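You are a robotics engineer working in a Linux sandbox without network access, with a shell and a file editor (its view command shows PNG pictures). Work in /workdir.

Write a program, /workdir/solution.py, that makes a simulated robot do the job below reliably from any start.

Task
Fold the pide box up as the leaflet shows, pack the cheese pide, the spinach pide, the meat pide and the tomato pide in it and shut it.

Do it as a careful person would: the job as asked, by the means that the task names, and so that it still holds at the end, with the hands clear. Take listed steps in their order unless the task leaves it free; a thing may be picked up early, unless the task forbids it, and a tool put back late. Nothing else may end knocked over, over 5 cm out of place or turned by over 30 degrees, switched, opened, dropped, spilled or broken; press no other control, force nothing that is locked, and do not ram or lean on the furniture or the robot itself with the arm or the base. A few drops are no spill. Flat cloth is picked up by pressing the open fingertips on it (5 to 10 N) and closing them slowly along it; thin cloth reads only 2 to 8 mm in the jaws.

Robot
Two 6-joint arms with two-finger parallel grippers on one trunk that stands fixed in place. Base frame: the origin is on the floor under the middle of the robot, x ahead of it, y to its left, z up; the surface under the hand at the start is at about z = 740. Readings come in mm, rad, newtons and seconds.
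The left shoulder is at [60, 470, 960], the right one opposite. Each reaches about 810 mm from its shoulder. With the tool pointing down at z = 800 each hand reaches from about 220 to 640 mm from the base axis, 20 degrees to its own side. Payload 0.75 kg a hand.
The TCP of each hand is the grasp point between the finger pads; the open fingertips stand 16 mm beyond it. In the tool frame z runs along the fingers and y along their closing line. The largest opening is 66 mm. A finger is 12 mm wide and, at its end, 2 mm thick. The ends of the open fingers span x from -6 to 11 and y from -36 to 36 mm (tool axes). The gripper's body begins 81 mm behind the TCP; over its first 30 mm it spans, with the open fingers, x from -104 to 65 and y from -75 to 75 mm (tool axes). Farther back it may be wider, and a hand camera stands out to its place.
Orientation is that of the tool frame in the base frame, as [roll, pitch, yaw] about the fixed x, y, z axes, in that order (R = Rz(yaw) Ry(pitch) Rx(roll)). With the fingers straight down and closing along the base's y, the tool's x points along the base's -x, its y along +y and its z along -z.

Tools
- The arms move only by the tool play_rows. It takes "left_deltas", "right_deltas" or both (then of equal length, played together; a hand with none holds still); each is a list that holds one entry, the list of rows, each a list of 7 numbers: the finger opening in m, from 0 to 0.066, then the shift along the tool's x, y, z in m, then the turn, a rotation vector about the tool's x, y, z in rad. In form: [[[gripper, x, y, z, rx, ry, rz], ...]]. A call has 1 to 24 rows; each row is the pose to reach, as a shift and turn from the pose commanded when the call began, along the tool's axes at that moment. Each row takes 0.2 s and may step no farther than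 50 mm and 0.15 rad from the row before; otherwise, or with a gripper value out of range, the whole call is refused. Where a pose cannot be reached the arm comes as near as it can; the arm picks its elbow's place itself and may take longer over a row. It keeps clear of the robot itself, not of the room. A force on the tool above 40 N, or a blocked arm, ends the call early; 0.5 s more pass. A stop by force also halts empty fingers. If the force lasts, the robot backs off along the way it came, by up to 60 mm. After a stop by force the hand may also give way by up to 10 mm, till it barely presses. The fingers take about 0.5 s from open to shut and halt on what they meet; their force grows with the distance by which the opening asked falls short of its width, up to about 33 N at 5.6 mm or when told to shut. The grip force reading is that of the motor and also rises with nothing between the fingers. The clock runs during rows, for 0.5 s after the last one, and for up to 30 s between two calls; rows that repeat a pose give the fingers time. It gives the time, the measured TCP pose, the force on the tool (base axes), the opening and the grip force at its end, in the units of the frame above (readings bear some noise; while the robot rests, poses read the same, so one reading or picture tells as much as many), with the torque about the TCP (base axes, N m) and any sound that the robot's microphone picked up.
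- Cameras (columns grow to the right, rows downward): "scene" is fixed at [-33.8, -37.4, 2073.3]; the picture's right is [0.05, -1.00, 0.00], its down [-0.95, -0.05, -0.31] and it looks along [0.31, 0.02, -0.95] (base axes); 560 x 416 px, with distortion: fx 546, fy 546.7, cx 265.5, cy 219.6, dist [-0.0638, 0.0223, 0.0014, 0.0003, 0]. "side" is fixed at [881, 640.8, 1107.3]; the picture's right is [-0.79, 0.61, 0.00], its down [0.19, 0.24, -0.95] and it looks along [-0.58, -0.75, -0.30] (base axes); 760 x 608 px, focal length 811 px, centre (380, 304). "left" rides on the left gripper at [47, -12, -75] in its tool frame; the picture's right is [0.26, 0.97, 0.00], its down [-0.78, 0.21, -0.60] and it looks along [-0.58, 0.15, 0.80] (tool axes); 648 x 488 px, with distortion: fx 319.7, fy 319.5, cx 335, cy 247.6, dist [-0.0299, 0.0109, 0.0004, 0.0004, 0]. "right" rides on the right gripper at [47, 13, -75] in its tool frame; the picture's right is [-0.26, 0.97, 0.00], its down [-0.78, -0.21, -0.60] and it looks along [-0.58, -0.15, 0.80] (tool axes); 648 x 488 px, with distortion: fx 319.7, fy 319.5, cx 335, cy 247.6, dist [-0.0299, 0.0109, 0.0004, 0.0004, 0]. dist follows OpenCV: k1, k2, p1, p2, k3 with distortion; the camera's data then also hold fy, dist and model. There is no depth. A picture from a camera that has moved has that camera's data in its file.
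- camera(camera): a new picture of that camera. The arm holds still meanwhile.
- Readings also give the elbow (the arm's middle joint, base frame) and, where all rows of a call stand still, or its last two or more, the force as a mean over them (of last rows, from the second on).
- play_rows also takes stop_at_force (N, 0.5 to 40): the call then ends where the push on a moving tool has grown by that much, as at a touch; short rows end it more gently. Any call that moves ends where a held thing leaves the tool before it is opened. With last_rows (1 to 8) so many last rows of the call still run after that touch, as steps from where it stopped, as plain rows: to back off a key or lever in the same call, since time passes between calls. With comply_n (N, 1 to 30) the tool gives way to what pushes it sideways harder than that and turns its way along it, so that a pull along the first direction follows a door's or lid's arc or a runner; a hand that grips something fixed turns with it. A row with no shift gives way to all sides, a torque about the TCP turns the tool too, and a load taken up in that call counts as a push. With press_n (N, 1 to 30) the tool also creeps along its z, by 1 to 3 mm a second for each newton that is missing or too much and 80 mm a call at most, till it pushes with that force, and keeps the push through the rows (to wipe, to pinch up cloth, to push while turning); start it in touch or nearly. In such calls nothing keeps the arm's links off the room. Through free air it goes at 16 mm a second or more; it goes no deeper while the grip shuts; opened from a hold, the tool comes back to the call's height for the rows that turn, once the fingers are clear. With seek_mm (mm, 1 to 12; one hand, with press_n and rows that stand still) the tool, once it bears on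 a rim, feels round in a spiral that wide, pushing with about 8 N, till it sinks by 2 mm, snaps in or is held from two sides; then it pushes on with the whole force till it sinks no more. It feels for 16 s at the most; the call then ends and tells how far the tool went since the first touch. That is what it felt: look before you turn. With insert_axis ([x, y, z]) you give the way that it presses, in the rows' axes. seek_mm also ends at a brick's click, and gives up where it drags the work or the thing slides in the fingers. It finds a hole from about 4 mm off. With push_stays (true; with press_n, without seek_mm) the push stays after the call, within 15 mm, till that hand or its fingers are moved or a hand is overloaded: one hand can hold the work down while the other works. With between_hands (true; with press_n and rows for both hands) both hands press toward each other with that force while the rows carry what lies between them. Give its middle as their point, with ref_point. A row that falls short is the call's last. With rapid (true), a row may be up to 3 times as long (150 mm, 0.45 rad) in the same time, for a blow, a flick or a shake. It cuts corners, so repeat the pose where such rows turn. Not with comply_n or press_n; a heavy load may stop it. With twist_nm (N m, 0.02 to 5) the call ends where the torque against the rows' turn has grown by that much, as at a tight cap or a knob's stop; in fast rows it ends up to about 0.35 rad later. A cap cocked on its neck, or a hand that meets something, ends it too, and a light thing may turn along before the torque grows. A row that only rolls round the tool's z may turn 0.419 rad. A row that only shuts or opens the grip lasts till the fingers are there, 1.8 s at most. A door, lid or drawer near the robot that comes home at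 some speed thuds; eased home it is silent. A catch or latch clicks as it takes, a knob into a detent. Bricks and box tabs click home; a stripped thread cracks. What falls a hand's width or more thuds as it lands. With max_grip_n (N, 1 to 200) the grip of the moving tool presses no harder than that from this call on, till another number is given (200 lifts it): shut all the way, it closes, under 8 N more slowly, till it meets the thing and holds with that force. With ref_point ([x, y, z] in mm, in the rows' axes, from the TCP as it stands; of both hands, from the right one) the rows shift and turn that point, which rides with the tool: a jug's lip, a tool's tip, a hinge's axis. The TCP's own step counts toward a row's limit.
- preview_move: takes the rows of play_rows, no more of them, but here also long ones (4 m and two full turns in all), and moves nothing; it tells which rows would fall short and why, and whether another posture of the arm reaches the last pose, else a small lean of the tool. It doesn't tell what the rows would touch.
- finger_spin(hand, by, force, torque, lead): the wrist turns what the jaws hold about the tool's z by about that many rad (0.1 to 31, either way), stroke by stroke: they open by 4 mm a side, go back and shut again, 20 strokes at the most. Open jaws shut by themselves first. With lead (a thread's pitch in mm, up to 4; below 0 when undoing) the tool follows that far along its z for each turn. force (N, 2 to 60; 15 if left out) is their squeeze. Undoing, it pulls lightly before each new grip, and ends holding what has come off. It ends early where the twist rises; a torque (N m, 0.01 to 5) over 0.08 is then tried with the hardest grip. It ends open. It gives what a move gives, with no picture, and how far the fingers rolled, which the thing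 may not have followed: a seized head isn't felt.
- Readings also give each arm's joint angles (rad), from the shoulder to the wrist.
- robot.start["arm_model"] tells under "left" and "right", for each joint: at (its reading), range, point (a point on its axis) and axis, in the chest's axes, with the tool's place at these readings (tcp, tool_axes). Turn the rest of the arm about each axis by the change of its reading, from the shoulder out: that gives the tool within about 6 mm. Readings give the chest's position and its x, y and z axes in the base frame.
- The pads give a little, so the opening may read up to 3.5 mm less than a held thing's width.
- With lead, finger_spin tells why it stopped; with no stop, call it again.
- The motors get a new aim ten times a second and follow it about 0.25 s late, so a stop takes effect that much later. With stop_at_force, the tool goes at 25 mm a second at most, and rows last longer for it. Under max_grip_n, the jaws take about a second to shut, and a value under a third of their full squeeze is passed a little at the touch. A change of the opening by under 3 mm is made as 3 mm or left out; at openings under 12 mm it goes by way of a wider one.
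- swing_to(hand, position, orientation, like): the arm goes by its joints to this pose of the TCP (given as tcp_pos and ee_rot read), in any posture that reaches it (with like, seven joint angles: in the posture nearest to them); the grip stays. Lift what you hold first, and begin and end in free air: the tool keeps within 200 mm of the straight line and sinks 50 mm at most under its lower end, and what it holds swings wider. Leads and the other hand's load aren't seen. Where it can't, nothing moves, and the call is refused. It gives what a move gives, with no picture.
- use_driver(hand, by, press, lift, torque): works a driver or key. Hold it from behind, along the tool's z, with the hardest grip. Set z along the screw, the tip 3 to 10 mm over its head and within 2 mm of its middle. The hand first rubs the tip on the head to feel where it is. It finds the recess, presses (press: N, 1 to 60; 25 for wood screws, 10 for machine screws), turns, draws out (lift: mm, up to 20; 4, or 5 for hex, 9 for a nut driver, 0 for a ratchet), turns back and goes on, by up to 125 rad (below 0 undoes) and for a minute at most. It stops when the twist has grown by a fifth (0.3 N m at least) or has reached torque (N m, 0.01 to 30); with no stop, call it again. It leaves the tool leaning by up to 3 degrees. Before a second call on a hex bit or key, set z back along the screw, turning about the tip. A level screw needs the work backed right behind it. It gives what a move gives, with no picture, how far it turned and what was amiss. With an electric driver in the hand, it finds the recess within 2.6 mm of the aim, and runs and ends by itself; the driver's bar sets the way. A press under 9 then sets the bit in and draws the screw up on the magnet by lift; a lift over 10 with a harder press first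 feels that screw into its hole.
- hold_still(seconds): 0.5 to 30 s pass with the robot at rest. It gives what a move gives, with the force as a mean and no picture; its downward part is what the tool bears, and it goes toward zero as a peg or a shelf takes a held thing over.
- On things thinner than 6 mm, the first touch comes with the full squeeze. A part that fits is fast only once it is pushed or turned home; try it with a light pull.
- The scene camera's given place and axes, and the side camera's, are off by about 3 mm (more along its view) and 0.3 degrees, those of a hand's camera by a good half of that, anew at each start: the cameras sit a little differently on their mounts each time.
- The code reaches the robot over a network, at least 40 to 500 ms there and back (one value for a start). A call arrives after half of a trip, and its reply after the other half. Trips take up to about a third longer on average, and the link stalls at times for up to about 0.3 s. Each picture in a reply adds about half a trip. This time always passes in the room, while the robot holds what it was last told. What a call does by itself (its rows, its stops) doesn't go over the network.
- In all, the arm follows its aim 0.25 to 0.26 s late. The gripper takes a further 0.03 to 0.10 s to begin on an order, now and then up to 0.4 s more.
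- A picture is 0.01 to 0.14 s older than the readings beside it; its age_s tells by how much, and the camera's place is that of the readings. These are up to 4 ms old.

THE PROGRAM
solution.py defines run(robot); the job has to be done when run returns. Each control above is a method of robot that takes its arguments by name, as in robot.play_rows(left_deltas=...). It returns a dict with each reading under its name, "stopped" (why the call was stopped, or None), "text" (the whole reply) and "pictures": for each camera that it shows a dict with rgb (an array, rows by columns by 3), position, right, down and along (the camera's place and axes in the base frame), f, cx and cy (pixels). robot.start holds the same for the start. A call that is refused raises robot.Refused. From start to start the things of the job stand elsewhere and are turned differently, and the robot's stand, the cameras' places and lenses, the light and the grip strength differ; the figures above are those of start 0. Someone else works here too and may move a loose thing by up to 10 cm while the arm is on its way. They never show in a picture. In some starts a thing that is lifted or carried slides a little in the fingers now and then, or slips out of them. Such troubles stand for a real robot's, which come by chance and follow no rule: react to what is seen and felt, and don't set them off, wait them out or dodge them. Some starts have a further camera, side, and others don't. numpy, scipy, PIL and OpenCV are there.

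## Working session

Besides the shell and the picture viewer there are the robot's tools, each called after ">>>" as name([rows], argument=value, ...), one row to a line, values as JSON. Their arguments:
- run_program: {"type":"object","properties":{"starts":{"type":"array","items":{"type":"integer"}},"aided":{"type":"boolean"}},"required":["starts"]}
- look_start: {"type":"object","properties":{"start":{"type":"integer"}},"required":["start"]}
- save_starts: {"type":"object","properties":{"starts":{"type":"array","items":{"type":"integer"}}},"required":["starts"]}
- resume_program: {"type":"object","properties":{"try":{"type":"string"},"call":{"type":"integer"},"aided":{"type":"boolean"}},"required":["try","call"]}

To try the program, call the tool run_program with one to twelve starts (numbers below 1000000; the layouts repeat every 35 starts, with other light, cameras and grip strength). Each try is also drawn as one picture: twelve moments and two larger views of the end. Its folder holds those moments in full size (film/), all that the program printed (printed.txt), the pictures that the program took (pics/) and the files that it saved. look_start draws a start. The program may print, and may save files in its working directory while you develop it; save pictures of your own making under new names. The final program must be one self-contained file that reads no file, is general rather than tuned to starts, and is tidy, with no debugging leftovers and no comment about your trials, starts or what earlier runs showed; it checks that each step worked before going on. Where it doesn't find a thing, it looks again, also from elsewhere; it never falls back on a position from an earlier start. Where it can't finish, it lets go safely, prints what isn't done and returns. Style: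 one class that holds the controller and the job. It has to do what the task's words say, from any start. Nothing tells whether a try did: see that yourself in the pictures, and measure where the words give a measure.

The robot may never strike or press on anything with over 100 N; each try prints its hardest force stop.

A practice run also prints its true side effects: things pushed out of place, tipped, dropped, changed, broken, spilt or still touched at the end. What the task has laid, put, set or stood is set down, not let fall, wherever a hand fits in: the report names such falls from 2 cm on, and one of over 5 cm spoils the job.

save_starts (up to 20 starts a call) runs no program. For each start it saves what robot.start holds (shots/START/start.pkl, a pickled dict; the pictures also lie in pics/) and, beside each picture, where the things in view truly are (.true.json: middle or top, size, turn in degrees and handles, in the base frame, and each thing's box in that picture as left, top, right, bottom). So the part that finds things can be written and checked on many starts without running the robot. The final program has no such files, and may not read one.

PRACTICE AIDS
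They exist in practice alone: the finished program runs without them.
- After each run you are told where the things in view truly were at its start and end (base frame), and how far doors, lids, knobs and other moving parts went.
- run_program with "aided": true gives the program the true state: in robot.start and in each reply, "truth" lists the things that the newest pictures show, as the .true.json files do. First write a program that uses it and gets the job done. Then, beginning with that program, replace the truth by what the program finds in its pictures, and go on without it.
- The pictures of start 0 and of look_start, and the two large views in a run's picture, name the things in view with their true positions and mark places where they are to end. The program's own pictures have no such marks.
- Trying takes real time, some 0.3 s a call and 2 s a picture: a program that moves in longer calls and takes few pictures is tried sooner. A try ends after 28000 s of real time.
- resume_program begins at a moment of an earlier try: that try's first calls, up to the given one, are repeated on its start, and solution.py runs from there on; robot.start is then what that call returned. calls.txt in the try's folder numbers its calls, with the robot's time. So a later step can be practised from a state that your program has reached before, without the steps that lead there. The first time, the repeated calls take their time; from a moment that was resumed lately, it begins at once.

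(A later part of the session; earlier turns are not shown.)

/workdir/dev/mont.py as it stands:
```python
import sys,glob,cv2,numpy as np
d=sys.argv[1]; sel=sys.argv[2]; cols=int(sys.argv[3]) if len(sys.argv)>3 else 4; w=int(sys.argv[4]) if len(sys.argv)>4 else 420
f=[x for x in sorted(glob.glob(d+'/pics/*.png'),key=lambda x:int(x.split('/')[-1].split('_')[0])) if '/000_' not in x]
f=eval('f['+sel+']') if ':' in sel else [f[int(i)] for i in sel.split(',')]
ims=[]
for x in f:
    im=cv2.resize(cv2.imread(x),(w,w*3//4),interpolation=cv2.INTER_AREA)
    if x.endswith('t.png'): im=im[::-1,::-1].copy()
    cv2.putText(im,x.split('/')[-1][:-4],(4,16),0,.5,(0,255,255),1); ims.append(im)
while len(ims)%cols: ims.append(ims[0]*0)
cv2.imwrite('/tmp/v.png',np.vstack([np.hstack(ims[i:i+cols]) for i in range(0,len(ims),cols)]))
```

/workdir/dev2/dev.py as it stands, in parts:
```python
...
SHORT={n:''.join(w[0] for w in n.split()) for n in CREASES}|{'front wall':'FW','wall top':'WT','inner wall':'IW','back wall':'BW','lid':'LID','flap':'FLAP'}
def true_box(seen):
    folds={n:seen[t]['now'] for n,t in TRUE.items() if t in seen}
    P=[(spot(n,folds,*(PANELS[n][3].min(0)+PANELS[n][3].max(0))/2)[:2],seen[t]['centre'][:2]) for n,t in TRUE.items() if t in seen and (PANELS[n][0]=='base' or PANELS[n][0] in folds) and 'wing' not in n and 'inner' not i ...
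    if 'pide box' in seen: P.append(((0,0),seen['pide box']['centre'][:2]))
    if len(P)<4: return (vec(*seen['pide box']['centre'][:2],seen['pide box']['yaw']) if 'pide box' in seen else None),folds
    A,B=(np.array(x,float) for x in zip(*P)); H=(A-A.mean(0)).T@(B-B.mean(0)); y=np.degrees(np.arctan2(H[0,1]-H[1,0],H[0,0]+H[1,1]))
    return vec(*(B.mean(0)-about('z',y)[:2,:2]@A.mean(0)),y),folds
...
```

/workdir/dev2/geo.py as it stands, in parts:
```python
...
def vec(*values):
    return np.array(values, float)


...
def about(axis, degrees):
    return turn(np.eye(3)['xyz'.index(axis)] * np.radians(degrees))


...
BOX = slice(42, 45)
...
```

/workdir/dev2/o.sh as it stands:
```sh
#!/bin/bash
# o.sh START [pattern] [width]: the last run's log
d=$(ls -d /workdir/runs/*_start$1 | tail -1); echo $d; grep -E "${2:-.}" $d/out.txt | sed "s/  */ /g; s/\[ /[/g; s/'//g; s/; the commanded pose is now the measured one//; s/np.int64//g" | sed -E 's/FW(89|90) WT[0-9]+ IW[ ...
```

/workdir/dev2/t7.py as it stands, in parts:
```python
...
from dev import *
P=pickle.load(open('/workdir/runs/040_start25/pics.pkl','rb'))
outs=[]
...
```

>>> run_program(starts=[1,3,5,6,7,8], aided=true)

```text
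start 1: the program ran to its end; ended at 1020 s after 541 calls; force stops 2, the hardest at 45 N; side effects: none; picture: runs/068_start1/film.png
truly, at the start (base frame, mm): pide box middle [287.0, 98.0, 741.0], turned 13.0 degrees; cheese pide middle [512.0, 235.0, 763.0], turned -86.0 degrees; pide box inside top [287.0, 100.0, 743.0], turned 13.0 degrees; spinach pide middle [515.0, 81.0, 762.0], turned -91.0 degrees; meat pide middle [517.0, -73.0, 762.0], turned -87.0 degrees; tomato pide middle [519.0, -227.0, 763.0], turned -92.0 degrees; pide box right back ear middle [395.0, 236.0, 741.0], turned to 0.0 degrees (shut 90.0, open 0.0); pide box right lid wing middle [361.0, 340.0, 741.0], turned to 0.0 degrees (shut 90.0, open 0.0); pide box back wall middle [263.0, 206.0, 741.0], turned to -0.0 degrees (shut 90.0, open 0.0); pide box right side middle [420.0, 128.0, 741.0], turned to 0.0 degrees (shut 90.0, open 0.0); pide box lid middle [239.0, 309.0, 741.0], turned to 0.0 degrees (shut 90.0, open 0.0); pide box inner wall middle [324.0, -63.0, 741.0], turned to -0.0 degrees (shut 90.0, open 0.0); pide box wall top middle [318.0, -37.0, 741.0], turned to -0.0 degrees (shut 90.0, open 0.0); pide box front wall middle [312.0, -10.0, 741.0], turned to -0.0 degrees (shut 90.0, open 0.0); pide box left front ear middle [180.0, -42.0, 741.0], turned to -0.0 degrees (shut 90.0, open 0.0); pide box lid flap middle [216.0, 407.0, 741.0], turned to 0.0 degrees (shut 90.0, open 0.0)
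truly, at the end (base frame, mm): pide box middle [352.0, -21.0, 741.0], turned -5.0 degrees; cheese pide middle [426.0, -31.0, 754.0], turned -101.0 degrees; pide box inside top [352.0, -19.0, 743.0], turned -5.0 degrees; spinach pide middle [273.0, -14.0, 753.0], turned -95.0 degrees; meat pide middle [385.0, -21.0, 753.0], turned -97.0 degrees; tomato pide middle [330.0, -18.0, 754.0], turned -95.0 degrees; pide box wall top middle [345.0, -104.0, 790.0], turned to 78.3 degrees (shut 90.0, open 0.0); pide box left front ear middle [263.0, -97.0, 766.0], turned to 89.6 degrees (shut 90.0, open 0.0); pide box front wall middle [345.0, -107.0, 766.0], turned to 89.5 degrees (shut 90.0, open 0.0); pide box inner wall middle [345.0, -100.0, 767.0], turned to 100.7 degrees (shut 90.0, open 0.0); pide box right front ear middle [428.0, -111.0, 766.0], turned to 89.6 degrees (shut 90.0, open 0.0); pide box left lid wing middle [250.0, 61.0, 856.0], turned to 85.8 degrees (shut 90.0, open 0.0); pide box lid middle [360.0, 71.0, 858.0], turned to 54.0 degrees (shut 90.0, open 0.0); pide box lid flap middle [356.0, 32.0, 947.0], turned to 38.5 degrees (shut 90.0, open 0.0); mosaic lamp shade middle [370.0, 800.0, 799.0], turned -90.0 degrees; pide box left side middle [240.0, -12.0, 766.0], turned to 88.7 degrees (shut 90.0, open 0.0)
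truly, parts that move: pide box right back ear turns from 90 (shut) to 0 (open) degrees: 0 at the start, -21 to 152.3 on the way, 87.4 at the end; pide box right lid wing turns from 90 (shut) to 0 (open) degrees: 0 at the start, 0 to 172 on the way, 85.8 at the end; pide box back wall turns from 90 (shut) to 0 (open) degrees: -0 at the start, -0.8 to 90.8 on the way, 52.6 at the end; pide box right side turns from 90 (shut) to 0 (open) degrees: 0 at the start, -0.1 to 143.6 on the way, 88.9 at the end; pide box lid turns from 90 (shut) to 0 (open) degrees: 0 at the start, -0.4 to 88.9 on the way, 54 at the end; pide box inner wall turns from 90 (shut) to 0 (open) degrees: -0 at the start, -0 to 123.8 on the way, 100.7 at the end; pide box wall top turns from 90 (shut) to 0 (open) degrees: -0 at the start, -0.3 to 81.1 on the way, 78.3 at the end; pide box front wall turns from 90 (shut) to 0 (open) degrees: -0 at the start, -0.3 to 90.7 on the way, 89.5 at the end
Could not fold and lock the front wall: the tabs have not clicked
Could not shut the lid: stopped in row 11 (right hand): the force on the tool passed its limit at 44 N (the readings are from after the stop); the commanded pose is now the measured one
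Could not shut the lid: a wing has caught on a wall
Could not shut the lid: it has sprung open
Could not shut the lid: stopped in row 15 (left hand): the force on the tool passed its limit at 45 N (the readings are from after the stop); the commanded pose is now the measured one
Not done: shut the lid

start 3: the program ran to its end; ended at 852 s after 479 calls; force stops 0; side effects: none; picture: runs/068_start3/film.png
truly, at the start (base frame, mm): pide box middle [325.0, 60.0, 741.0], turned 1.0 degrees; cheese pide middle [545.0, 286.0, 763.0], turned -83.0 degrees; pide box inside top [325.0, 62.0, 743.0], turned 1.0 degrees; spinach pide middle [556.0, 132.0, 762.0], turned -88.0 degrees; meat pide middle [566.0, -21.0, 762.0], turned -84.0 degrees; tomato pide middle [576.0, -175.0, 763.0], turned -89.0 degrees; pide box inner wall middle [327.0, -105.0, 741.0], turned to -0.0 degrees (shut 90.0, open 0.0); pide box wall top middle [326.0, -78.0, 741.0], turned to -0.0 degrees (shut 90.0, open 0.0); pide box front wall middle [326.0, -51.0, 741.0], turned to -0.0 degrees (shut 90.0, open 0.0); pide box right front ear middle [462.0, -51.0, 741.0], turned to -0.0 degrees (shut 90.0, open 0.0); pide box left front ear middle [190.0, -54.0, 741.0], turned to -0.0 degrees (shut 90.0, open 0.0); pide box back wall middle [324.0, 171.0, 741.0], turned to -0.0 degrees (shut 90.0, open 0.0); pide box lid middle [323.0, 276.0, 741.0], turned to 0.0 degrees (shut 90.0, open 0.0); pide box right back ear middle [459.0, 172.0, 741.0], turned to 0.0 degrees (shut 90.0, open 0.0); pide box right lid wing middle [448.0, 281.0, 741.0], turned to 0.0 degrees (shut 90.0, open 0.0); pide box right side middle [460.0, 62.0, 741.0], turned to 0.0 degrees (shut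 90.0, open 0.0)
truly, at the end (base frame, mm): pide box middle [371.0, -16.0, 741.0], turned -4.0 degrees; cheese pide middle [446.0, -21.0, 754.0], turned -94.0 degrees; pide box inside top [371.0, -14.0, 743.0], turned -4.0 degrees; spinach pide middle [295.0, -7.0, 753.0], turned -95.0 degrees; meat pide middle [404.0, -12.0, 753.0], turned -96.0 degrees; tomato pide middle [351.0, -8.0, 754.0], turned -94.0 degrees; pide box wall top middle [365.0, -99.0, 790.0], turned to 82.4 degrees (shut 90.0, open 0.0); pide box left front ear middle [283.0, -93.0, 766.0], turned to 89.6 degrees (shut 90.0, open 0.0); pide box front wall middle [365.0, -102.0, 766.0], turned to 89.4 degrees (shut 90.0, open 0.0); pide box inner wall middle [365.0, -95.0, 767.0], turned to 96.6 degrees (shut 90.0, open 0.0); pide box right front ear middle [447.0, -105.0, 765.0], turned to 89.6 degrees (shut 90.0, open 0.0); pide box lid flap middle [377.0, 56.0, 941.0], turned to -81.0 degrees (shut 90.0, open 0.0); mosaic lamp shade middle [420.0, 750.0, 799.0], turned -90.0 degrees; pide box left lid wing middle [268.0, 59.0, 852.0], turned to 85.9 degrees (shut 90.0, open 0.0); pide box lid middle [378.0, 69.0, 855.0], turned to 59.2 degrees (shut 90.0, open 0.0); pide box left back ear middle [293.0, 75.0, 766.0], turned to 86.7 degrees (shut 90.0, open 0.0)
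truly, parts that move: pide box inner wall turns from 90 (shut) to 0 (open) degrees: -0 at the start, -0 to 122.2 on the way, 96.6 at the end; pide box wall top turns from 90 (shut) to 0 (open) degrees: -0 at the start, -0.8 to 82.6 on the way, 82.4 at the end; pide box front wall turns from 90 (shut) to 0 (open) degrees: -0 at the start, -0.2 to 91.1 on the way, 89.4 at the end; pide box right front ear turns from 90 (shut) to 0 (open) degrees: -0 at the start, -21.9 to 154.4 on the way, 89.6 at the end; pide box left front ear turns from 90 (shut) to 0 (open) degrees: -0 at the start, -22.4 to 156.9 on the way, 89.6 at the end; pide box back wall turns from 90 (shut) to 0 (open) degrees: -0 at the start, -0.9 to 90.5 on the way, 52.6 at the end; pide box lid turns from 90 (shut) to 0 (open) degrees: 0 at the start, -0.2 to 95.2 on the way, 59.2 at the end; pide box right back ear turns from 90 (shut) to 0 (open) degrees: 0 at the start, -20 to 155.1 on the way, 87.9 at the end
Could not shut the lid: it has sprung open
Could not shut the lid: a wing has caught on a wall
Could not shut the lid: it has sprung open
Could not shut the lid: a wing has caught on a wall
Not done: shut the lid

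start 5: the program ran to its end; ended at 813 s after 414 calls; force stops 0; side effects: none; picture: runs/068_start5/film.png
truly, at the start (base frame, mm): pide box middle [292.0, -11.0, 741.0], turned -13.0 degrees; cheese pide middle [537.0, 264.0, 763.0], turned -87.0 degrees; pide box inside top [292.0, -9.0, 743.0], turned -13.0 degrees; spinach pide middle [536.0, 110.0, 762.0], turned -92.0 degrees; meat pide middle [535.0, -44.0, 762.0], turned -88.0 degrees; tomato pide middle [534.0, -197.0, 763.0], turned -93.0 degrees; mosaic lamp shade middle [370.0, 750.0, 799.0], turned -90.0 degrees; pide box front wall middle [268.0, -119.0, 741.0], turned to -0.0 degrees (shut 90.0, open 0.0); pide box right front ear middle [400.0, -150.0, 741.0], turned to -0.0 degrees (shut 90.0, open 0.0); pide box wall top middle [262.0, -146.0, 741.0], turned to -0.0 degrees (shut 90.0, open 0.0); pide box inner wall middle [256.0, -172.0, 741.0], turned to -0.0 degrees (shut 90.0, open 0.0); pide box right side middle [424.0, -40.0, 741.0], turned to 0.0 degrees (shut 90.0, open 0.0); brass shade ring middle [300.0, 870.0, 747.0], turned -90.0 degrees; pide box back wall middle [316.0, 97.0, 741.0], turned to -0.0 degrees (shut 90.0, open 0.0); pide box right back ear middle [448.0, 67.0, 741.0], turned to 0.0 degrees (shut 90.0, open 0.0); pide box left side middle [160.0, 19.0, 741.0], turned to 0.0 degrees (shut 90.0, open 0.0)
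truly, at the end (base frame, mm): pide box middle [340.0, -12.0, 741.0], turned 1.0 degrees; cheese pide middle [413.0, -9.0, 754.0], turned -90.0 degrees; pide box inside top [340.0, -10.0, 743.0], turned 1.0 degrees; spinach pide middle [266.0, -12.0, 753.0], turned -90.0 degrees; meat pide middle [371.0, -3.0, 753.0], turned -91.0 degrees; tomato pide middle [320.0, -7.0, 754.0], turned -89.0 degrees; pide box wall top middle [341.0, -95.0, 790.0], turned to 78.8 degrees (shut 90.0, open 0.0); pide box front wall middle [341.0, -98.0, 766.0], turned to 89.5 degrees (shut 90.0, open 0.0); pide box inner wall middle [341.0, -91.0, 767.0], turned to 100.1 degrees (shut 90.0, open 0.0); pide box lid flap middle [341.0, -87.0, 774.0], turned to 88.1 degrees (shut 90.0, open 0.0); pide box right front ear middle [424.0, -94.0, 766.0], turned to 89.6 degrees (shut 90.0, open 0.0); pide box left lid wing middle [234.0, -9.0, 773.0], turned to 92.4 degrees (shut 90.0, open 0.0); pide box lid middle [340.0, -4.0, 792.0], turned to 91.3 degrees (shut 90.0, open 0.0); pide box left side middle [228.0, -13.0, 766.0], turned to 89.1 degrees (shut 90.0, open 0.0)
truly, parts that move: pide box front wall turns from 90 (shut) to 0 (open) degrees: -0 at the start, -0.3 to 90.7 on the way, 89.5 at the end; pide box right front ear turns from 90 (shut) to 0 (open) degrees: -0 at the start, -21.9 to 155.2 on the way, 89.6 at the end; pide box wall top turns from 90 (shut) to 0 (open) degrees: -0 at the start, -0.8 to 80.5 on the way, 78.8 at the end; pide box inner wall turns from 90 (shut) to 0 (open) degrees: -0 at the start, -0 to 123.7 on the way, 100.1 at the end; pide box right side turns from 90 (shut) to 0 (open) degrees: 0 at the start, 0 to 143.8 on the way, 88.7 at the end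; pide box back wall turns from 90 (shut) to 0 (open) degrees: -0 at the start, -0.6 to 90.5 on the way, 87.2 at the end; pide box right back ear turns from 90 (shut) to 0 (open) degrees: 0 at the start, -21.5 to 154 on the way, 89.4 at the end; pide box left side turns from 90 (shut) to 0 (open) degrees: 0 at the start, -0.1 to 143.8 on the way, 89.1 at the end
The box is folded, packed and shut.

start 6: the program ran to its end; ended at 697 s after 380 calls; force stops 0; side effects: spinach pide was let fall 3 cm into its place; picture: runs/068_start6/film.png
truly, at the start (base frame, mm): pide box middle [383.0, -133.0, 741.0], turned 22.0 degrees; cheese pide middle [588.0, 212.0, 763.0], turned -83.0 degrees; pide box inside top [383.0, -131.0, 743.0], turned 22.0 degrees; spinach pide middle [600.0, 58.0, 762.0], turned -88.0 degrees; meat pide middle [612.0, -96.0, 762.0], turned -84.0 degrees; tomato pide middle [624.0, -249.0, 763.0], turned -89.0 degrees; pide box wall top middle [436.0, -261.0, 741.0], turned to -0.0 degrees (shut 90.0, open 0.0); pide box inner wall middle [446.0, -286.0, 741.0], turned to -0.0 degrees (shut 90.0, open 0.0); pide box front wall middle [425.0, -235.0, 741.0], turned to -0.0 degrees (shut 90.0, open 0.0); pide box right front ear middle [551.0, -185.0, 741.0], turned to -0.0 degrees (shut 90.0, open 0.0); pide box left front ear middle [301.0, -289.0, 741.0], turned to -0.0 degrees (shut 90.0, open 0.0); pide box lid middle [301.0, 67.0, 741.0], turned to -0.0 degrees (shut 90.0, open 0.0); pide box right lid wing middle [416.0, 118.0, 741.0], turned to 0.0 degrees (shut 90.0, open 0.0); pide box lid flap middle [262.0, 160.0, 741.0], turned to 0.0 degrees (shut 90.0, open 0.0); pide box right side middle [509.0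, -81.0, 741.0], turned to 0.0 degrees (shut 90.0, open 0.0); pide box left side middle [258.0, -185.0, 741.0], turned to 0.0 degrees (shut 90.0, open 0.0)
truly, at the end (base frame, mm): pide box middle [344.0, -17.0, 741.0], turned 1.0 degrees; cheese pide middle [415.0, -14.0, 754.0], turned -87.0 degrees; pide box inside top [344.0, -15.0, 743.0], turned 1.0 degrees; spinach pide middle [614.0, 92.0, 772.0], turned -62.0 degrees; meat pide middle [612.0, -96.0, 762.0], turned -84.0 degrees; tomato pide middle [624.0, -249.0, 763.0], turned -89.0 degrees; pide box lid flap middle [340.0, 233.0, 893.0], turned to 56.3 degrees (shut 90.0, open 0.0); pide box left lid wing middle [235.0, 160.0, 839.0], turned to 92.8 degrees (shut 90.0, open 0.0); pide box lid middle [341.0, 171.0, 822.0], turned to -0.6 degrees (shut 90.0, open 0.0); pide box wall top middle [346.0, -100.0, 790.0], turned to 84.6 degrees (shut 90.0, open 0.0); pide box left front ear middle [263.0, -102.0, 766.0], turned to 89.6 degrees (shut 90.0, open 0.0); mosaic lamp shade middle [470.0, 650.0, 799.0], turned -90.0 degrees; pide box front wall middle [346.0, -104.0, 766.0], turned to 89.4 degrees (shut 90.0, open 0.0); pide box right lid wing middle [448.0, 164.0, 839.0], turned to 92.0 degrees (shut 90.0, open 0.0); pide box inner wall middle [346.0, -97.0, 767.0], turned to 94.5 degrees (shut 90.0, open 0.0); pide box right front ear middle [428.0, -99.0, 766.0], turned to 89.6 degrees (shut 90.0, open 0.0)
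truly, parts that move: pide box wall top turns from 90 (shut) to 0 (open) degrees: -0 at the start, -0.4 to 87.4 on the way, 84.6 at the end; pide box inner wall turns from 90 (shut) to 0 (open) degrees: -0 at the start, -0 to 123.3 on the way, 94.5 at the end; pide box front wall turns from 90 (shut) to 0 (open) degrees: -0 at the start, -0.3 to 90.8 on the way, 89.4 at the end; pide box right front ear turns from 90 (shut) to 0 (open) degrees: -0 at the start, -22.8 to 154.6 on the way, 89.6 at the end; pide box left front ear turns from 90 (shut) to 0 (open) degrees: -0 at the start, -22.5 to 157.3 on the way, 89.6 at the end; pide box lid turns from 90 (shut) to 0 (open) degrees: -0 at the start, -0.8 to 14.3 on the way, -0.6 at the end; pide box right lid wing turns from 90 (shut) to 0 (open) degrees: 0 at the start, 0 to 172 on the way, 92 at the end; pide box lid flap turns from 90 (shut) to 0 (open) degrees: 0 at the start, -17.3 to 110.3 on the way, 56.3 at the end
Could not pack the spinach pide: it has slipped out of the jaws
Could not pack the spinach pide: it is not in sight
Could not pack the spinach pide: it is not in sight
Could not pack the spinach pide: it is not in sight
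Not done: pack the spinach pide; pack the meat pide; pack the tomato pide; see all pides in the tray; shut the lid

start 7: the program ran to its end; ended at 887 s after 413 calls; force stops 0; side effects: none; picture: runs/068_start7/film.png
truly, at the start (base frame, mm): pide box middle [297.0, -1.0, 741.0], turned 11.0 degrees; cheese pide middle [517.0, 278.0, 763.0], turned -87.0 degrees; pide box inside top [297.0, 1.0, 743.0], turned 11.0 degrees; spinach pide middle [517.0, 124.0, 762.0], turned -92.0 degrees; meat pide middle [518.0, -30.0, 762.0], turned -88.0 degrees; tomato pide middle [518.0, -184.0, 763.0], turned -93.0 degrees; pide box wall top middle [324.0, -136.0, 741.0], turned to -0.0 degrees (shut 90.0, open 0.0); pide box front wall middle [318.0, -109.0, 741.0], turned to -0.0 degrees (shut 90.0, open 0.0); pide box inner wall middle [329.0, -163.0, 741.0], turned to -0.0 degrees (shut 90.0, open 0.0); pide box back wall middle [276.0, 108.0, 741.0], turned to -0.0 degrees (shut 90.0, open 0.0); pide box lid middle [256.0, 212.0, 741.0], turned to 0.0 degrees (shut 90.0, open 0.0); pide box right back ear middle [409.0, 134.0, 741.0], turned to 0.0 degrees (shut 90.0, open 0.0); pide box right lid wing middle [378.0, 239.0, 741.0], turned to 0.0 degrees (shut 90.0, open 0.0); pide box right front ear middle [452.0, -85.0, 741.0], turned to -0.0 degrees (shut 90.0, open 0.0); pide box left front ear middle [186.0, -137.0, 741.0], turned to -0.0 degrees (shut 90.0, open 0.0); pide box lid flap middle [236.0, 311.0, 741.0], turned to 0.0 degrees (shut 90.0, open 0.0)
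truly, at the end (base frame, mm): pide box middle [339.0, -19.0, 741.0], turned 1.0 degrees; cheese pide middle [412.0, -17.0, 754.0], turned -90.0 degrees; pide box inside top [339.0, -17.0, 743.0], turned 1.0 degrees; spinach pide middle [263.0, -18.0, 753.0], turned -91.0 degrees; meat pide middle [371.0, -9.0, 753.0], turned -89.0 degrees; tomato pide middle [316.0, -15.0, 754.0], turned -89.0 degrees; mosaic lamp shade middle [370.0, 700.0, 799.0], turned -90.0 degrees; pide box wall top middle [341.0, -102.0, 790.0], turned to 86.7 degrees (shut 90.0, open 0.0); pide box left front ear middle [258.0, -104.0, 766.0], turned to 89.6 degrees (shut 90.0, open 0.0); pide box front wall middle [341.0, -106.0, 766.0], turned to 89.4 degrees (shut 90.0, open 0.0); pide box inner wall middle [341.0, -99.0, 766.0], turned to 92.4 degrees (shut 90.0, open 0.0); pide box lid flap middle [340.0, -94.0, 773.0], turned to 87.8 degrees (shut 90.0, open 0.0); pide box right front ear middle [423.0, -100.0, 766.0], turned to 89.6 degrees (shut 90.0, open 0.0); pide box left side middle [227.0, -21.0, 766.0], turned to 89.1 degrees (shut 90.0, open 0.0); pide box lid middle [339.0, -12.0, 791.0], turned to 91.6 degrees (shut 90.0, open 0.0)
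truly, parts that move: pide box wall top turns from 90 (shut) to 0 (open) degrees: -0 at the start, -0.5 to 89.9 on the way, 86.7 at the end; pide box front wall turns from 90 (shut) to 0 (open) degrees: -0 at the start, -0.3 to 90.7 on the way, 89.4 at the end; pide box inner wall turns from 90 (shut) to 0 (open) degrees: -0 at the start, -0 to 124.4 on the way, 92.4 at the end; pide box back wall turns from 90 (shut) to 0 (open) degrees: -0 at the start, -0.3 to 90.5 on the way, 87.3 at the end; pide box lid turns from 90 (shut) to 0 (open) degrees: 0 at the start, -0.3 to 91.7 on the way, 91.6 at the end; pide box right back ear turns from 90 (shut) to 0 (open) degrees: 0 at the start, -17.8 to 152.9 on the way, 89.4 at the end; pide box right lid wing turns from 90 (shut) to 0 (open) degrees: 0 at the start, 0 to 172 on the way, 92.7 at the end; pide box right front ear turns from 90 (shut) to 0 (open) degrees: -0 at the start, -22 to 154.9 on the way, 89.6 at the end
The box is folded, packed and shut.

start 8: the program ran to its end; ended at 838 s after 468 calls; force stops 1, the hardest at 40 N; side effects: none; picture: runs/068_start8/film.png
truly, at the start (base frame, mm): pide box middle [324.0, -119.0, 741.0], turned 16.0 degrees; cheese pide middle [562.0, 244.0, 763.0], turned -85.0 degrees; pide box inside top [323.0, -117.0, 743.0], turned 16.0 degrees; spinach pide middle [568.0, 90.0, 762.0], turned -90.0 degrees; meat pide middle [575.0, -64.0, 762.0], turned -86.0 degrees; tomato pide middle [581.0, -218.0, 763.0], turned -91.0 degrees; pide box right lid wing middle [386.0, 126.0, 741.0], turned to 0.0 degrees (shut 90.0, open 0.0); pide box lid middle [266.0, 90.0, 741.0], turned to 0.0 degrees (shut 90.0, open 0.0); pide box right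 back ear middle [425.0, 24.0, 741.0], turned to 0.0 degrees (shut 90.0, open 0.0); pide box back wall middle [294.0, -12.0, 741.0], turned to -0.0 degrees (shut 90.0, open 0.0); pide box lid flap middle [239.0, 187.0, 741.0], turned to 0.0 degrees (shut 90.0, open 0.0); pide box front wall middle [354.0, -225.0, 741.0], turned to -0.0 degrees (shut 90.0, open 0.0); pide box wall top middle [361.0, -252.0, 741.0], turned to -0.0 degrees (shut 90.0, open 0.0); pide box inner wall middle [368.0, -278.0, 741.0], turned to -0.0 degrees (shut 90.0, open 0.0); pide box left lid wing middle [144.0, 59.0, 741.0], turned to 0.0 degrees (shut 90.0, open 0.0); pide box right side middle [454.0, -82.0, 741.0], turned to 0.0 degrees (shut 90.0, open 0.0)
truly, at the end (base frame, mm): pide box middle [342.0, -12.0, 741.0], turned 1.0 degrees; cheese pide middle [416.0, -9.0, 754.0], turned -89.0 degrees; pide box inside top [342.0, -10.0, 743.0], turned 1.0 degrees; spinach pide middle [271.0, -12.0, 753.0], turned -91.0 degrees; meat pide middle [375.0, -6.0, 753.0], turned -91.0 degrees; tomato pide middle [321.0, -6.0, 754.0], turned -89.0 degrees; pide box wall top middle [344.0, -95.0, 790.0], turned to 84.3 degrees (shut 90.0, open 0.0); pide box left front ear middle [261.0, -97.0, 766.0], turned to 89.6 degrees (shut 90.0, open 0.0); mosaic lamp shade middle [420.0, 700.0, 799.0], turned -90.0 degrees; pide box front wall middle [344.0, -99.0, 766.0], turned to 89.4 degrees (shut 90.0, open 0.0); pide box inner wall middle [344.0, -92.0, 767.0], turned to 94.8 degrees (shut 90.0, open 0.0); pide box lid flap middle [344.0, -87.0, 773.0], turned to 87.9 degrees (shut 90.0, open 0.0); pide box right front ear middle [426.0, -94.0, 766.0], turned to 89.6 degrees (shut 90.0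, open 0.0); pide box left lid wing middle [236.0, -10.0, 773.0], turned to 91.5 degrees (shut 90.0, open 0.0); pide box left side middle [231.0, -14.0, 766.0], turned to 89.1 degrees (shut 90.0, open 0.0); pide box lid middle [342.0, -5.0, 791.0], turned to 91.5 degrees (shut 90.0, open 0.0)
truly, parts that move: pide box right lid wing turns from 90 (shut) to 0 (open) degrees: 0 at the start, -0.1 to 172 on the way, 90.9 at the end; pide box lid turns from 90 (shut) to 0 (open) degrees: 0 at the start, -0.4 to 91.5 on the way, 91.5 at the end; pide box right back ear turns from 90 (shut) to 0 (open) degrees: 0 at the start, -14.1 to 151.7 on the way, 89.4 at the end; pide box back wall turns from 90 (shut) to 0 (open) degrees: -0 at the start, -0.7 to 90.5 on the way, 87.3 at the end; pide box lid flap turns from 90 (shut) to 0 (open) degrees: 0 at the start, -12.8 to 118.5 on the way, 87.9 at the end; pide box front wall turns from 90 (shut) to 0 (open) degrees: -0 at the start, -0.3 to 91 on the way, 89.4 at the end; pide box wall top turns from 90 (shut) to 0 (open) degrees: -0 at the start, -0 to 85.7 on the way, 84.3 at the end; pide box inner wall turns from 90 (shut) to 0 (open) degrees: -0 at the start, -0 to 124.2 on the way, 94.8 at the end
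Could not fold and lock the front wall: stopped in row 1 (left hand): the force on the tool passed its limit at 40 N (the readings are from after the stop) (hand on the other arm); the commanded pose is now the measured one
The box is folded, packed and shut.
```

```bash
cd /workdir/dev2; for s in 1 3 5 7 8; do d=$(ls -d ../runs/*_start$s | tail -1); echo "== $s"; sed -n '/MARK see all/,$p' $d/out.txt | sed "s/  */ /g; s/\[ /[/g; s/'//g; s/np.int64//g" | sed -E 's/FW(89|90) //g; s/ (ns|fs|nfe|ffe|nbe|fbe)(89|90|91)//g; s/ rot \[[^]]*\]//' | grep -v -E "swept|CHECK|lost|MARK" | head -16 | cut -c1-170; done
```

```text
== 1
[449 843s] on wall right tip [-0.6 -83.3 51.3] err [-0.6 -1.2 -0.7] F [-3.9 -5.4 14.9] gap 0.0
[453 856s] lid down left tip [-2.1 44.2 86.2] err [-2.2 -6.3 5.4] F [-1.7 1.2 3.8] gap 57.5
[454 856s] peek scene [323.8 -35.9 -3.4] FW91 WT78 IW101 BW90 LID51 FLAP55 
[455 857s] lid down left tip [-2.2 39.6 77.9] err [-2.2 -3.3 8.2] F [-6.1 12.3 11.9] gap 54.6
[456 857s] peek scene [324. -36. -3.3] FW91 WT78 IW101 BW91 LID60 FLAP55 nbe94 fbe94 
[458 864s] flap pushed right tip [2.8 -63.6 86.8] err [2.8 2.3 0.2] F [-0.1 -2.7 -4.9] gap 0.0
[459 864s] peek scene [324.8 -39.2 -3.6] WT78 IW101 BW91 LID59 FLAP112 nbe96 fbe96 
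[460 866s] flap in right tip [0.4 -68.5 55.2] err [0.4 5.9 4.2] F [0.2 0.3 0.7] gap 0.0
[460 866s] flap in left tip [0.8 33.2 78.8] err [0.8 -7.6 19.4] F [-3. 6.5 19.2] gap 54.1
[461 866s] peek scene [326.1 -43.8 -3.9] WT78 IW101 BW91 LID59 FLAP60 nbe95 fbe95 
[464 873s] !! stopped in row 11 (right hand): the force on the tool passed its limit at 44 N (the readings are from after the stop); the commanded pose is now the measure
[465 874s] SETBACK shut the lid stopped in row 11 (right hand): the force on the tool passed its limit at 44 N (the readings are from after the stop); the commanded pose 
[471 882s] see scene ok 501/5 box [340.2 -19.7 -2.7] err [3.9 31.1 5.9] WT85 IW90 BW51 LID43 FLAP68 nfe87 nbe83 nw94 fbe83 fw91 | true WT78 IW101 LID46 FLAP60 nw89
[472 882s] judge [(484), (-122), (-72), (486), (-10)]
[472 882s] see scene ok 496/5 box [340.1 -19.6 -2.8] err [3.8 31.3 5.9] WT84 IW90 BW51 LID43 FLAP68 nfe87 nbe83 nw96 ffe88 fbe83 fw91 | true WT78 IW101 LID46 FLAP60 nw89
[472 882s] judge [(489), (-50), (388), (384), (359)]
== 3
[384 672s] on wall right tip [-2.5 -83.5 50.5] err [-2.4 -1.5 -1.5] F [-3. -2.6 14.9] gap 0.0
[388 684s] lid down left tip [2.9 48.2 81.5] err [2.7 -2.1 1.3] F [-0.9 1.8 4.9] gap 57.5
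[389 684s] peek scene [346.6 -13.4 1. ] FW91 WT80 IW100 BW90 LID51 FLAP56 
[390 686s] lid down left tip [2.9 41.3 68.9] err [2.8 -1.6 -0.1] F [-0.3 -0.8 2. ] gap 54.6
[391 686s] peek scene [346.8 -13.5 0.9] FW91 WT80 IW100 BW90 LID67 FLAP56 
[393 692s] flap pushed right tip [4.7 -70. 86.4] err [4.6 -4.1 -0.1] F [-1.9 -13.2 2.9] gap 0.0
[394 692s] peek scene [349.1 -11.2 1.3] WT79 IW100 BW86 LID80 FLAP70 
[395 694s] flap in right tip [5.1 -72. 58.9] err [4.8 2.3 7.8] F [-0.2 -6.2 7.8] gap 0.0
[395 694s] flap in left tip [5.1 45.1 54.1] err [4.8 5.3 -4. ] F [0.9 3.9 2.6] gap 56.2
[396 694s] peek scene [350. -8. 1.3] WT79 IW100 BW87 LID89 FLAP34 
[401 712s] pressed right tip [-1.8 -82.9 52.9] err [-1.8 -1.7 0.9] F [-0.5 -0.8 28.7] gap 20.3
[402 712s] peek scene [347.3 -10.4 1. ] WT79 IW100 BW90 LID88 FLAP22 nbe92 fbe92 
[405 717s] judge [(90), (459), (269)]
[405 717s] see scene ok 525/33 box [340.3 -12. 0.6] err [-7.8 39.4 -0.5] FW88 WT86 IW90 BW48 LID48 FLAP90 nfe88 nbe81 nw90 fbe83 fw90 | true WT79 IW100 LID52 FLAP40 nw90 
[405 717s] SETBACK shut the lid it has sprung open
[412 722s] judge [(484), (-238), (-186), (474), (-145)]
== 5
[393 764s] on wall right tip [-0.9 -82.4 51.1] err [-0.9 -0.4 -0.9] F [-3.3 -2.9 15.3] gap 0.0
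[397 776s] lid down left tip [-0.1 48.5 81.2] err [-0.1 -2. 1. ] F [-2.1 3.5 3.4] gap 57.1
[398 776s] peek scene [339.3 -10.7 1. ] FW91 WT78 IW101 BW90 LID50 FLAP56 fw93 
[399 778s] lid down left tip [-0.4 41.9 68.4] err [-0.5 -1.1 -0.7] F [-0.5 0.4 1.7] gap 54.3
[400 778s] peek scene [339.4 -10.8 1.1] FW91 WT78 IW101 BW90 LID66 FLAP56 fw93 
[402 785s] flap pushed right tip [2. -65.3 86.1] err [2. 0.6 -0.4] F [-0.3 -5.3 -1.2] gap 0.0
[403 785s] peek scene [339.5 -11.4 0.9] WT78 IW101 BW88 LID72 FLAP113 fw93 
[404 788s] flap in right tip [-0. -71.4 52.7] err [-0. 3. 1.7] F [-0.6 -4.6 1. ] gap 0.0
[404 788s] flap in left tip [0.6 41.1 57.5] err [0.5 0.6 -0.6] F [-0.8 1.5 4.6] gap 54.6
[405 788s] peek scene [340.1 -11.2 0.7] WT78 IW101 BW86 LID84 FLAP106 fw93 
[410 806s] pressed right tip [0.2 -82. 50.4] err [0.1 -1.3 -1.7] F [2.3 2. 28.2] gap 19.3
[411 806s] peek scene [340. -11.6 0.7] WT80 IW100 BW87 LID91 FLAP87 fw92 
[414 812s] judge [(644), (7), (552)]
[414 812s] see scene ok 624/0 box [341. -13.5 0.4] err [2.3 36.3 12.5] WT85 IW90 BW90 LID79 FLAP90 nfe88 nbe84 nw90 fbe85 fw90 | true WT79 IW100 LID91 FLAP88 nw92
== 7
[392 835s] on wall right tip [-2.1 -82.1 52.6] err [-2. -0.1 0.6] F [-7.1 -5.7 18.4] gap 0.0
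[396 848s] lid down left tip [1.3 47.9 83. ] err [1.3 -2.5 2.5] F [-0. 3. 2.9] gap 57.5
[397 848s] peek scene [338.3 -16.4 1.5] FW91 WT87 IW92 BW90 LID49 FLAP56 
[398 851s] lid down left tip [0.9 40.2 69.5] err [0.8 -2.6 0.1] F [-0.5 1.2 2.3] gap 54.9
[399 851s] peek scene [338.2 -16.4 1.5] FW91 WT87 IW92 BW90 LID66 FLAP56 
[401 858s] flap pushed right tip [-1.3 -65.3 85.6] err [-1.3 0.5 -1. ] F [-1.2 -3.9 0.3] gap 0.0
[402 858s] peek scene [338.5 -18. 1.6] WT87 IW92 BW90 LID67 FLAP117 
[403 861s] flap in right tip [-0.8 -70.8 54.2] err [-0.8 3.6 3.1] F [0.6 -1. -0. ] gap 0.0
[403 861s] flap in left tip [0.8 38.1 60. ] err [0.9 -1.9 1.2] F [0.5 0.4 4.5] gap 55.8
[404 861s] peek scene [338.8 -19. 1.3] WT87 IW92 BW89 LID78 FLAP111 
[409 880s] pressed right tip [-1. -83.2 52.3] err [-1. -2.3 0.2] F [-1.6 -2. 32. ] gap 19.6
[410 880s] peek scene [339. -18.9 1.2] WT87 IW92 BW87 LID92 FLAP88 
[413 887s] judge [(473), (-23), (394)]
[413 887s] see scene ok 455/1 box [341. -15.3 1.7] err [-4.5 45.4 18.4] WT85 IW90 BW88 LID90 FLAP90 nbe79 nw90 ffe88 fbe85 fw90 | true WT87 IW92 LID92 FLAP88 nw93
== 8
[447 792s] on wall right tip [-0.3 -83.4 50.6] err [-0.2 -1.4 -1.4] F [-2. -2.5 15. ] gap 0.0
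[451 804s] lid down left tip [0.8 47.8 81.7] err [0.6 -2.5 1.1] F [-0.6 1.6 3.5] gap 57.7
[452 804s] peek scene [342.1 -10.1 1.3] FW91 WT80 IW99 BW90 LID50 FLAP55 
[453 806s] lid down left tip [0.5 41.4 68.8] err [0.4 -2.4 0.1] F [0.7 0.6 3.5] gap 52.4
[454 806s] peek scene [342.1 -9.8 1.3] FW91 WT80 IW99 BW90 LID67 FLAP55 
[456 812s] flap pushed right tip [-0.3 -65.9 84.6] err [-0.3 0. -2. ] F [-0.8 -3.5 -0.6] gap 0.0
[457 812s] peek scene [342.3 -10.4 1. ] WT80 IW99 BW90 LID68 FLAP118 
[458 815s] flap in right tip [0.2 -71.8 52.4] err [0.2 2.6 1.4] F [0.2 -2.1 0. ] gap 0.0
[458 815s] flap in left tip [1.1 39.6 60.6] err [1.2 -1.3 2.4] F [-0.1 2.8 8.3] gap 53.6
[459 815s] peek scene [342.4 -10.7 1.1] WT80 IW99 BW90 LID77 FLAP112 
[464 832s] pressed right tip [-0.4 -82.2 50.6] err [-0.4 -1.9 -1.5] F [1.5 1.3 27.1] gap 18.4
[465 832s] peek scene [342.3 -11.8 1.1] WT86 IW95 BW90 LID89 FLAP90 
[468 838s] judge [(618), (-122), (578)]
[468 838s] see scene ok 602/2 box [341.9 -14.7 0.3] err [-7.1 39.4 17.6] WT85 IW89 BW84 LID87 FLAP90 nfe88 nbe81 nw87 fbe83 fw90 | true WT84 IW95 LID92 FLAP88 nw92
```

```bash
cd /workdir/dev2; for s in 1 3 5 7 8; do d=$(ls -d ../runs/*_start$s | tail -1); echo "== $s"; grep -E "true.*(fw|nw)|peek.*(fw|nw)" $d/out.txt | sed -E 's/.*(\| true|peek)//' | grep -oE "(nw|fw)[0-9]+" | uniq | awk '!s[$0]++' | tr '\n' ' '; echo; done; ls ../runs/068_start1/film ../runs/068_start1/pics | tail -40 | tr '\n' ' '; cat mont.py
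```

```text
== 1
nw93 fw92 nw92 nw89 fw89 nw86 
== 3
nw92 fw92 nw90 fw91 fw88 nw88 nw86 
== 5
fw76 nw76 nw93 fw93 fw92 nw92 
== 7
nw93 fw93 
== 8
nw92 fw91 
509_scene.json 509_scene.png 511_scene.json 511_scene.png 517_scene.json 517_scene.png 519_scene.json 519_scene.png 525_scene.json 525_scene.png 526_scene.json 526_scene.png 528_scene.json 528_scene.png 530_scene.json 530_scene.png 536_scene.json 536_scene.png 538_scene.json 538_scene.png 541_scene.json 541_scene.png 543_scene.json 543_scene.png 549_scene.json 549_scene.png 552_scene.json 552_scene.png 558_scene.json 558_scene.png 559_scene.json 559_scene.png 561_scene.json 561_scene.png 563_scene.json 563_scene.png 575_scene.json 575_scene.png 576_scene.json 576_scene.png import sys,glob,cv2,numpy as np
d=sys.argv[1]; ns=sys.argv[2].split(','); cols=int(sys.argv[3]) if len(sys.argv)>3 else 3; w=int(sys.argv[4]) if len(sys.argv)>4 else 520
ims=[]
for n in ns:
    f=glob.glob(f'{d}/fit_{int(n):03d}_*.jpg') or [x for x in glob.glob(f'{d}/pics/*.png') if int(x.split('/')[-1].split('_')[0])==int(n)]
    for x in f[:1]:
        im=cv2.resize(cv2.imread(x),(w,w*3//4),interpolation=cv2.INTER_AREA)
        if x[:-4].endswith('t'): im=im[::-1,::-1].copy()
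        cv2.putText(im,x.split('/')[-1][:-4],(4,16),0,.5,(0,255,255),1); ims.append(im)
while len(ims)%cols: ims.append(ims[0]*0)
cv2.imwrite('/tmp/v.png',np.vstack([np.hstack(ims[i:i+cols]) for i in range(0,len(ims),cols)]))
```

```bash
cd /workdir/dev2; cat > crop.py <<'EOF'
import sys,glob,pickle,cv2,numpy as np
sys.path.insert(0,'/workdir/dev2')
from dev import *
d=sorted(glob.glob(f'/workdir/runs/*{sys.argv[1]}'))[-1]; ns=[int(x) for x in sys.argv[2].split(',')]; cols=int(sys.argv[3]) if len(sys.argv)>3 else 2
w=int(sys.argv[4]) if len(sys.argv)>4 else 560; box=[int(x) for x in sys.argv[5].split(',')] if len(sys.argv)>5 else (160,130,360,280)
P={p['n']:p for p in pickle.load(open(d+'/pics.pkl','rb'))}; ims=[]
for n in ns:
    p=P[n]; im=p['picture']['rgb'][:,:,::-1]
    im=im[box[1]:box[3],box[0]:box[2]] if p['camera']=='scene' else im[::-1,::-1]
    im=cv2.resize(im,(w,w*3//4),interpolation=cv2.INTER_CUBIC); cv2.putText(im,f"{n} {p['camera']}",(4,16),0,.5,(0,0,255),1); ims.append(im)
while len(ims)%cols: ims.append(ims[0]*0)
cv2.imwrite('/tmp/v.png',np.vstack([np.hstack(ims[i:i+cols]) for i in range(0,len(ims),cols)]))
EOF
python crop.py 068_start1 454,456,459,461 2 520; python - <<'EOF'
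import sys,pickle; sys.path.insert(0,'/workdir/dev2')
from dev import *
P={p['n']:p for p in pickle.load(open('/workdir/runs/068_start1/pics.pkl','rb'))}
for n in sorted(P):
    if 438<n<462:
        s=P[n]['seen']; b,f=true_box(s)
        print(n,b,{SHORT[k]:v for k,v in f.items()}, [(k[:3],(vec(*t['centre'])-(*b[:2],740))@about('z',b[2])) for k,t in s.items() if k.endswith('pide')] if n<446 else '', P[n]['vars']['state'][BOX])
EOF
```

```text
440 [322.9 -37.2  -3.3] {'FW': 89.5, 'WT': 78.2, 'IW': 100.8, 'BW': 34.6, 'ns': 88.6, 'nfe': 89.6, 'nbe': 83.5, 'fs': 88.6, 'ffe': 89.6, 'fbe': 83.5} [('che', array([74.2,  0.5, 14. ])), ('spi', array([-79.3,   4.7,  13. ])), ('mea', array([32.7,  7.1, 13. ])), ('tom', array([-22.3,   5. ,  14. ]))] [324.6 -35.   -3.1]
442 [322.2 -45.9  -4.1] {'FW': 89.5, 'WT': 78.2, 'IW': 100.8, 'LID': 0.5, 'FLAP': 54.8, 'ns': 88.6, 'nfe': 89.6, 'nw': 92.5, 'ffe': 89.6, 'fw': 91.6} [('che', array([74.3, 10.3, 14. ])), ('spi', array([-79.2,  12.2,  13. ])), ('mea', array([32.8, 16.3, 13. ])), ('tom', array([-22.2,  13.3,  14. ]))] [324.9 -35.8  -3.1]
443 [322.2 -45.9  -4.1] {'FW': 89.5, 'WT': 78.2, 'IW': 100.8, 'LID': 0.5, 'FLAP': 54.8, 'ns': 88.6, 'nfe': 89.6, 'nw': 92.5, 'ffe': 89.6, 'fw': 91.6} [('che', array([74.3, 10.3, 14. ])), ('spi', array([-79.2,  12.2,  13. ])), ('mea', array([32.8, 16.3, 13. ])), ('tom', array([-22.2,  13.3,  14. ]))] [324.9 -35.8  -3.1]
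445 [322.2 -45.9  -4.1] {'FW': 89.5, 'WT': 78.2, 'IW': 100.8, 'LID': 0.5, 'FLAP': 54.8, 'ns': 88.6, 'nfe': 89.6, 'nw': 92.5, 'ffe': 89.6, 'fw': 91.6} [('che', array([74.3, 10.3, 14. ])), ('spi', array([-79.2,  12.2,  13. ])), ('mea', array([32.8, 16.3, 13. ])), ('tom', array([-22.2,  13.3,  14. ]))] [324.9 -35.8  -3.1]
447 [322.9 -37.2  -3.3] {'FW': 89.5, 'WT': 78.2, 'IW': 100.8, 'BW': 34.6, 'ns': 88.6, 'nfe': 89.6, 'nbe': 83.5, 'fs': 88.6, 'ffe': 89.6, 'fbe': 83.5}  [324.9 -35.8  -3.1]
454 [323.8 -35.9  -3.4] {'FW': 90.6, 'WT': 78.2, 'IW': 100.8, 'BW': 90.5, 'LID': 50.7, 'FLAP': 54.6, 'nfe': 90.8, 'nbe': 90.0, 'ffe': 90.8, 'fbe': 90.0}  [324.9 -35.8  -3.1]
456 [324.  -36.   -3.3] {'FW': 90.6, 'WT': 78.2, 'IW': 100.8, 'BW': 90.7, 'LID': 60.0, 'FLAP': 54.6, 'nfe': 90.8, 'nbe': 93.9, 'ffe': 90.8, 'fbe': 93.8}  [324.9 -35.8  -3.1]
459 [324.8 -39.2  -3.6] {'FW': 89.5, 'WT': 78.1, 'IW': 100.9, 'BW': 90.7, 'LID': 59.3, 'FLAP': 111.6, 'nfe': 89.6, 'nbe': 96.2, 'ffe': 89.6, 'fbe': 96.1}  [324.9 -35.8  -3.1]
461 [326.1 -43.8  -3.9] {'FW': 89.5, 'WT': 78.1, 'IW': 100.9, 'BW': 90.7, 'LID': 58.7, 'FLAP': 60.3, 'nfe': 89.6, 'nbe': 94.9, 'ffe': 89.6, 'fbe': 94.8}  [324.9 -35.8  -3.1]
```

View /tmp/v.png

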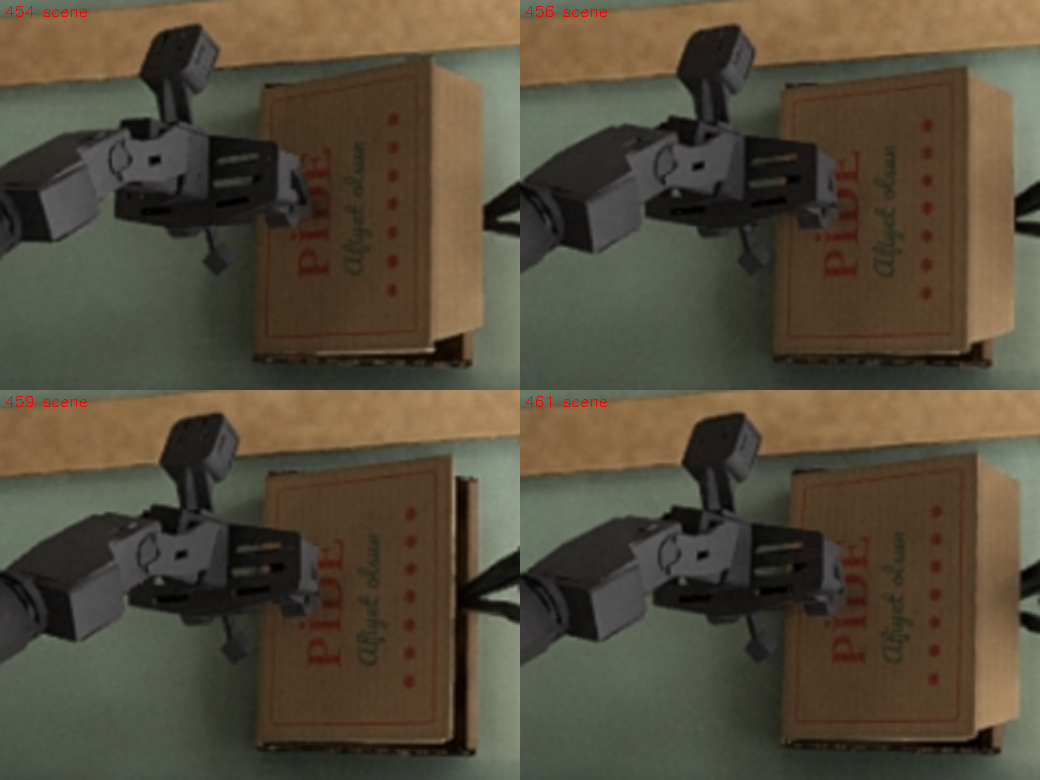

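```bash
cd /workdir/dev2; python crop.py 068_start3 389,391,394,396 2 520 200,120,400,270; python - <<'EOF'
import sys,pickle; sys.path.insert(0,'/workdir/dev2')
from dev import *
for st,ns in ((3,(382,389,391,394,396)),(5,(398,403)),(7,(397,402)),(8,(452,457)),(1,(454,459))):
  P={p['n']:p for p in pickle.load(open(f'/workdir/runs/068_start{st}/pics.pkl','rb'))}
  for n in ns:
    if n in P:
        s=P[n]['seen']; b,f=true_box(s)
        print(st,n,b, 'est',P[n]['vars']['state'][BOX], P[n]['vars']['state'][BOX]-b)
EOF
./o.sh 3 "see (right|left)" 130 | tail -9
```

```text
3 382 [346.6 -13.9   1. ] est [337.6 -13.6   0.8] [-9.   0.3 -0.2]
3 389 [346.6 -13.4   1. ] est [337.6 -13.6   0.8] [-9.  -0.1 -0.2]
3 391 [346.8 -13.5   0.9] est [337.6 -13.6   0.8] [-9.1 -0.  -0.1]
3 394 [349.1 -11.2   1.3] est [337.6 -13.6   0.8] [-11.5  -2.3  -0.5]
3 396 [350.   -8.    1.3] est [337.6 -13.6   0.8] [-12.4  -5.6  -0.5]
5 398 [339.3 -10.7   1. ] est [338.5 -12.3   0.1] [-0.8 -1.6 -0.9]
5 403 [339.5 -11.4   0.9] est [338.5 -12.3   0.1] [-1.  -0.8 -0.8]
7 397 [338.3 -16.4   1.5] est [340.  -12.7   2.2] [1.6 3.6 0.7]
7 402 [338.5 -18.    1.6] est [340.  -12.7   2.2] [1.4 5.3 0.6]
8 452 [342.1 -10.1   1.3] est [341.2 -11.2   0.7] [-0.9 -1.1 -0.5]
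8 457 [342.3 -10.4   1. ] est [341.2 -11.2   0.7] [-1.1 -0.7 -0.3]
1 454 [323.8 -35.9  -3.4] est [324.9 -35.8  -3.1] [1.  0.1 0.3]
1 459 [324.8 -39.2  -3.6] est [324.9 -35.8  -3.1] [0.1 3.4 0.5]
[256 472s] see left BAD 30/7 tip [-6.2 244.1 227.5] moved [-5.4 -2.4 -1.3] box [338.1 -11.2 0.1] err [-4.8 2.1 -0.7] FW88 WT86 IW9
[259 475s] see right ok 74/0 tip [-0.6 0.9 94.8] moved [0.7 -0.2 1.6] box [335.9 -13.4 0.7] err [-7. 0. -0.] FW88 WT86 IW90 BW35 L
[283 510s] see left ok 136/2 tip [31.8 45.9 113.5] moved [0.5 1.2 -1.2] box [335.8 -13.7 0.7] err [-7.3 0.2 -0. ] FW88 WT86 IW90 B
[290 524s] see right ok 83/0 tip [43.3 5.4 110.7] moved [-3. -0.9 -0.5] box [338.6 -13.2 0.8] err [-8.1 0.7 -0.2] FW88 WT86 IW90 B
[313 557s] see left ok 136/0 tip [-6.5 45.5 115.5] moved [-0.2 0.9 -1.1] box [338.6 -13.7 0.9] err [-8.1 0.1 -0.2] FW88 WT86 IW90 
[320 573s] see right ok 130/0 tip [-46.8 7.3 109.3] moved [1.3 0.1 -0.7] box [337.3 -14. 0.8] err [-9.1 -0.1 -0.2] FW88 WT86 IW90 
[344 607s] see right ok 92/0 tip [-32.9 -27.6 117. ] moved [0.5 -0.3 -1.2] box [336.9 -14.2 0.8] err [-9.5 -0.3 -0.2] FW88 WT86 IW
[351 620s] see right ok 101/0 tip [0.8 2.7 112. ] moved [-1.3 -0.7 -0.2] box [338.1 -13.5 0.8] err [-8.4 0.4 -0.2] FW88 WT86 IW90 
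[375 653s] see right ok 78/0 tip [-19.8 -33.6 114.5] moved [0.6 -0.1 -1. ] box [337.6 -13.6 0.8] err [-9. 0.3 -0.2] FW88 WT86 IW90
```

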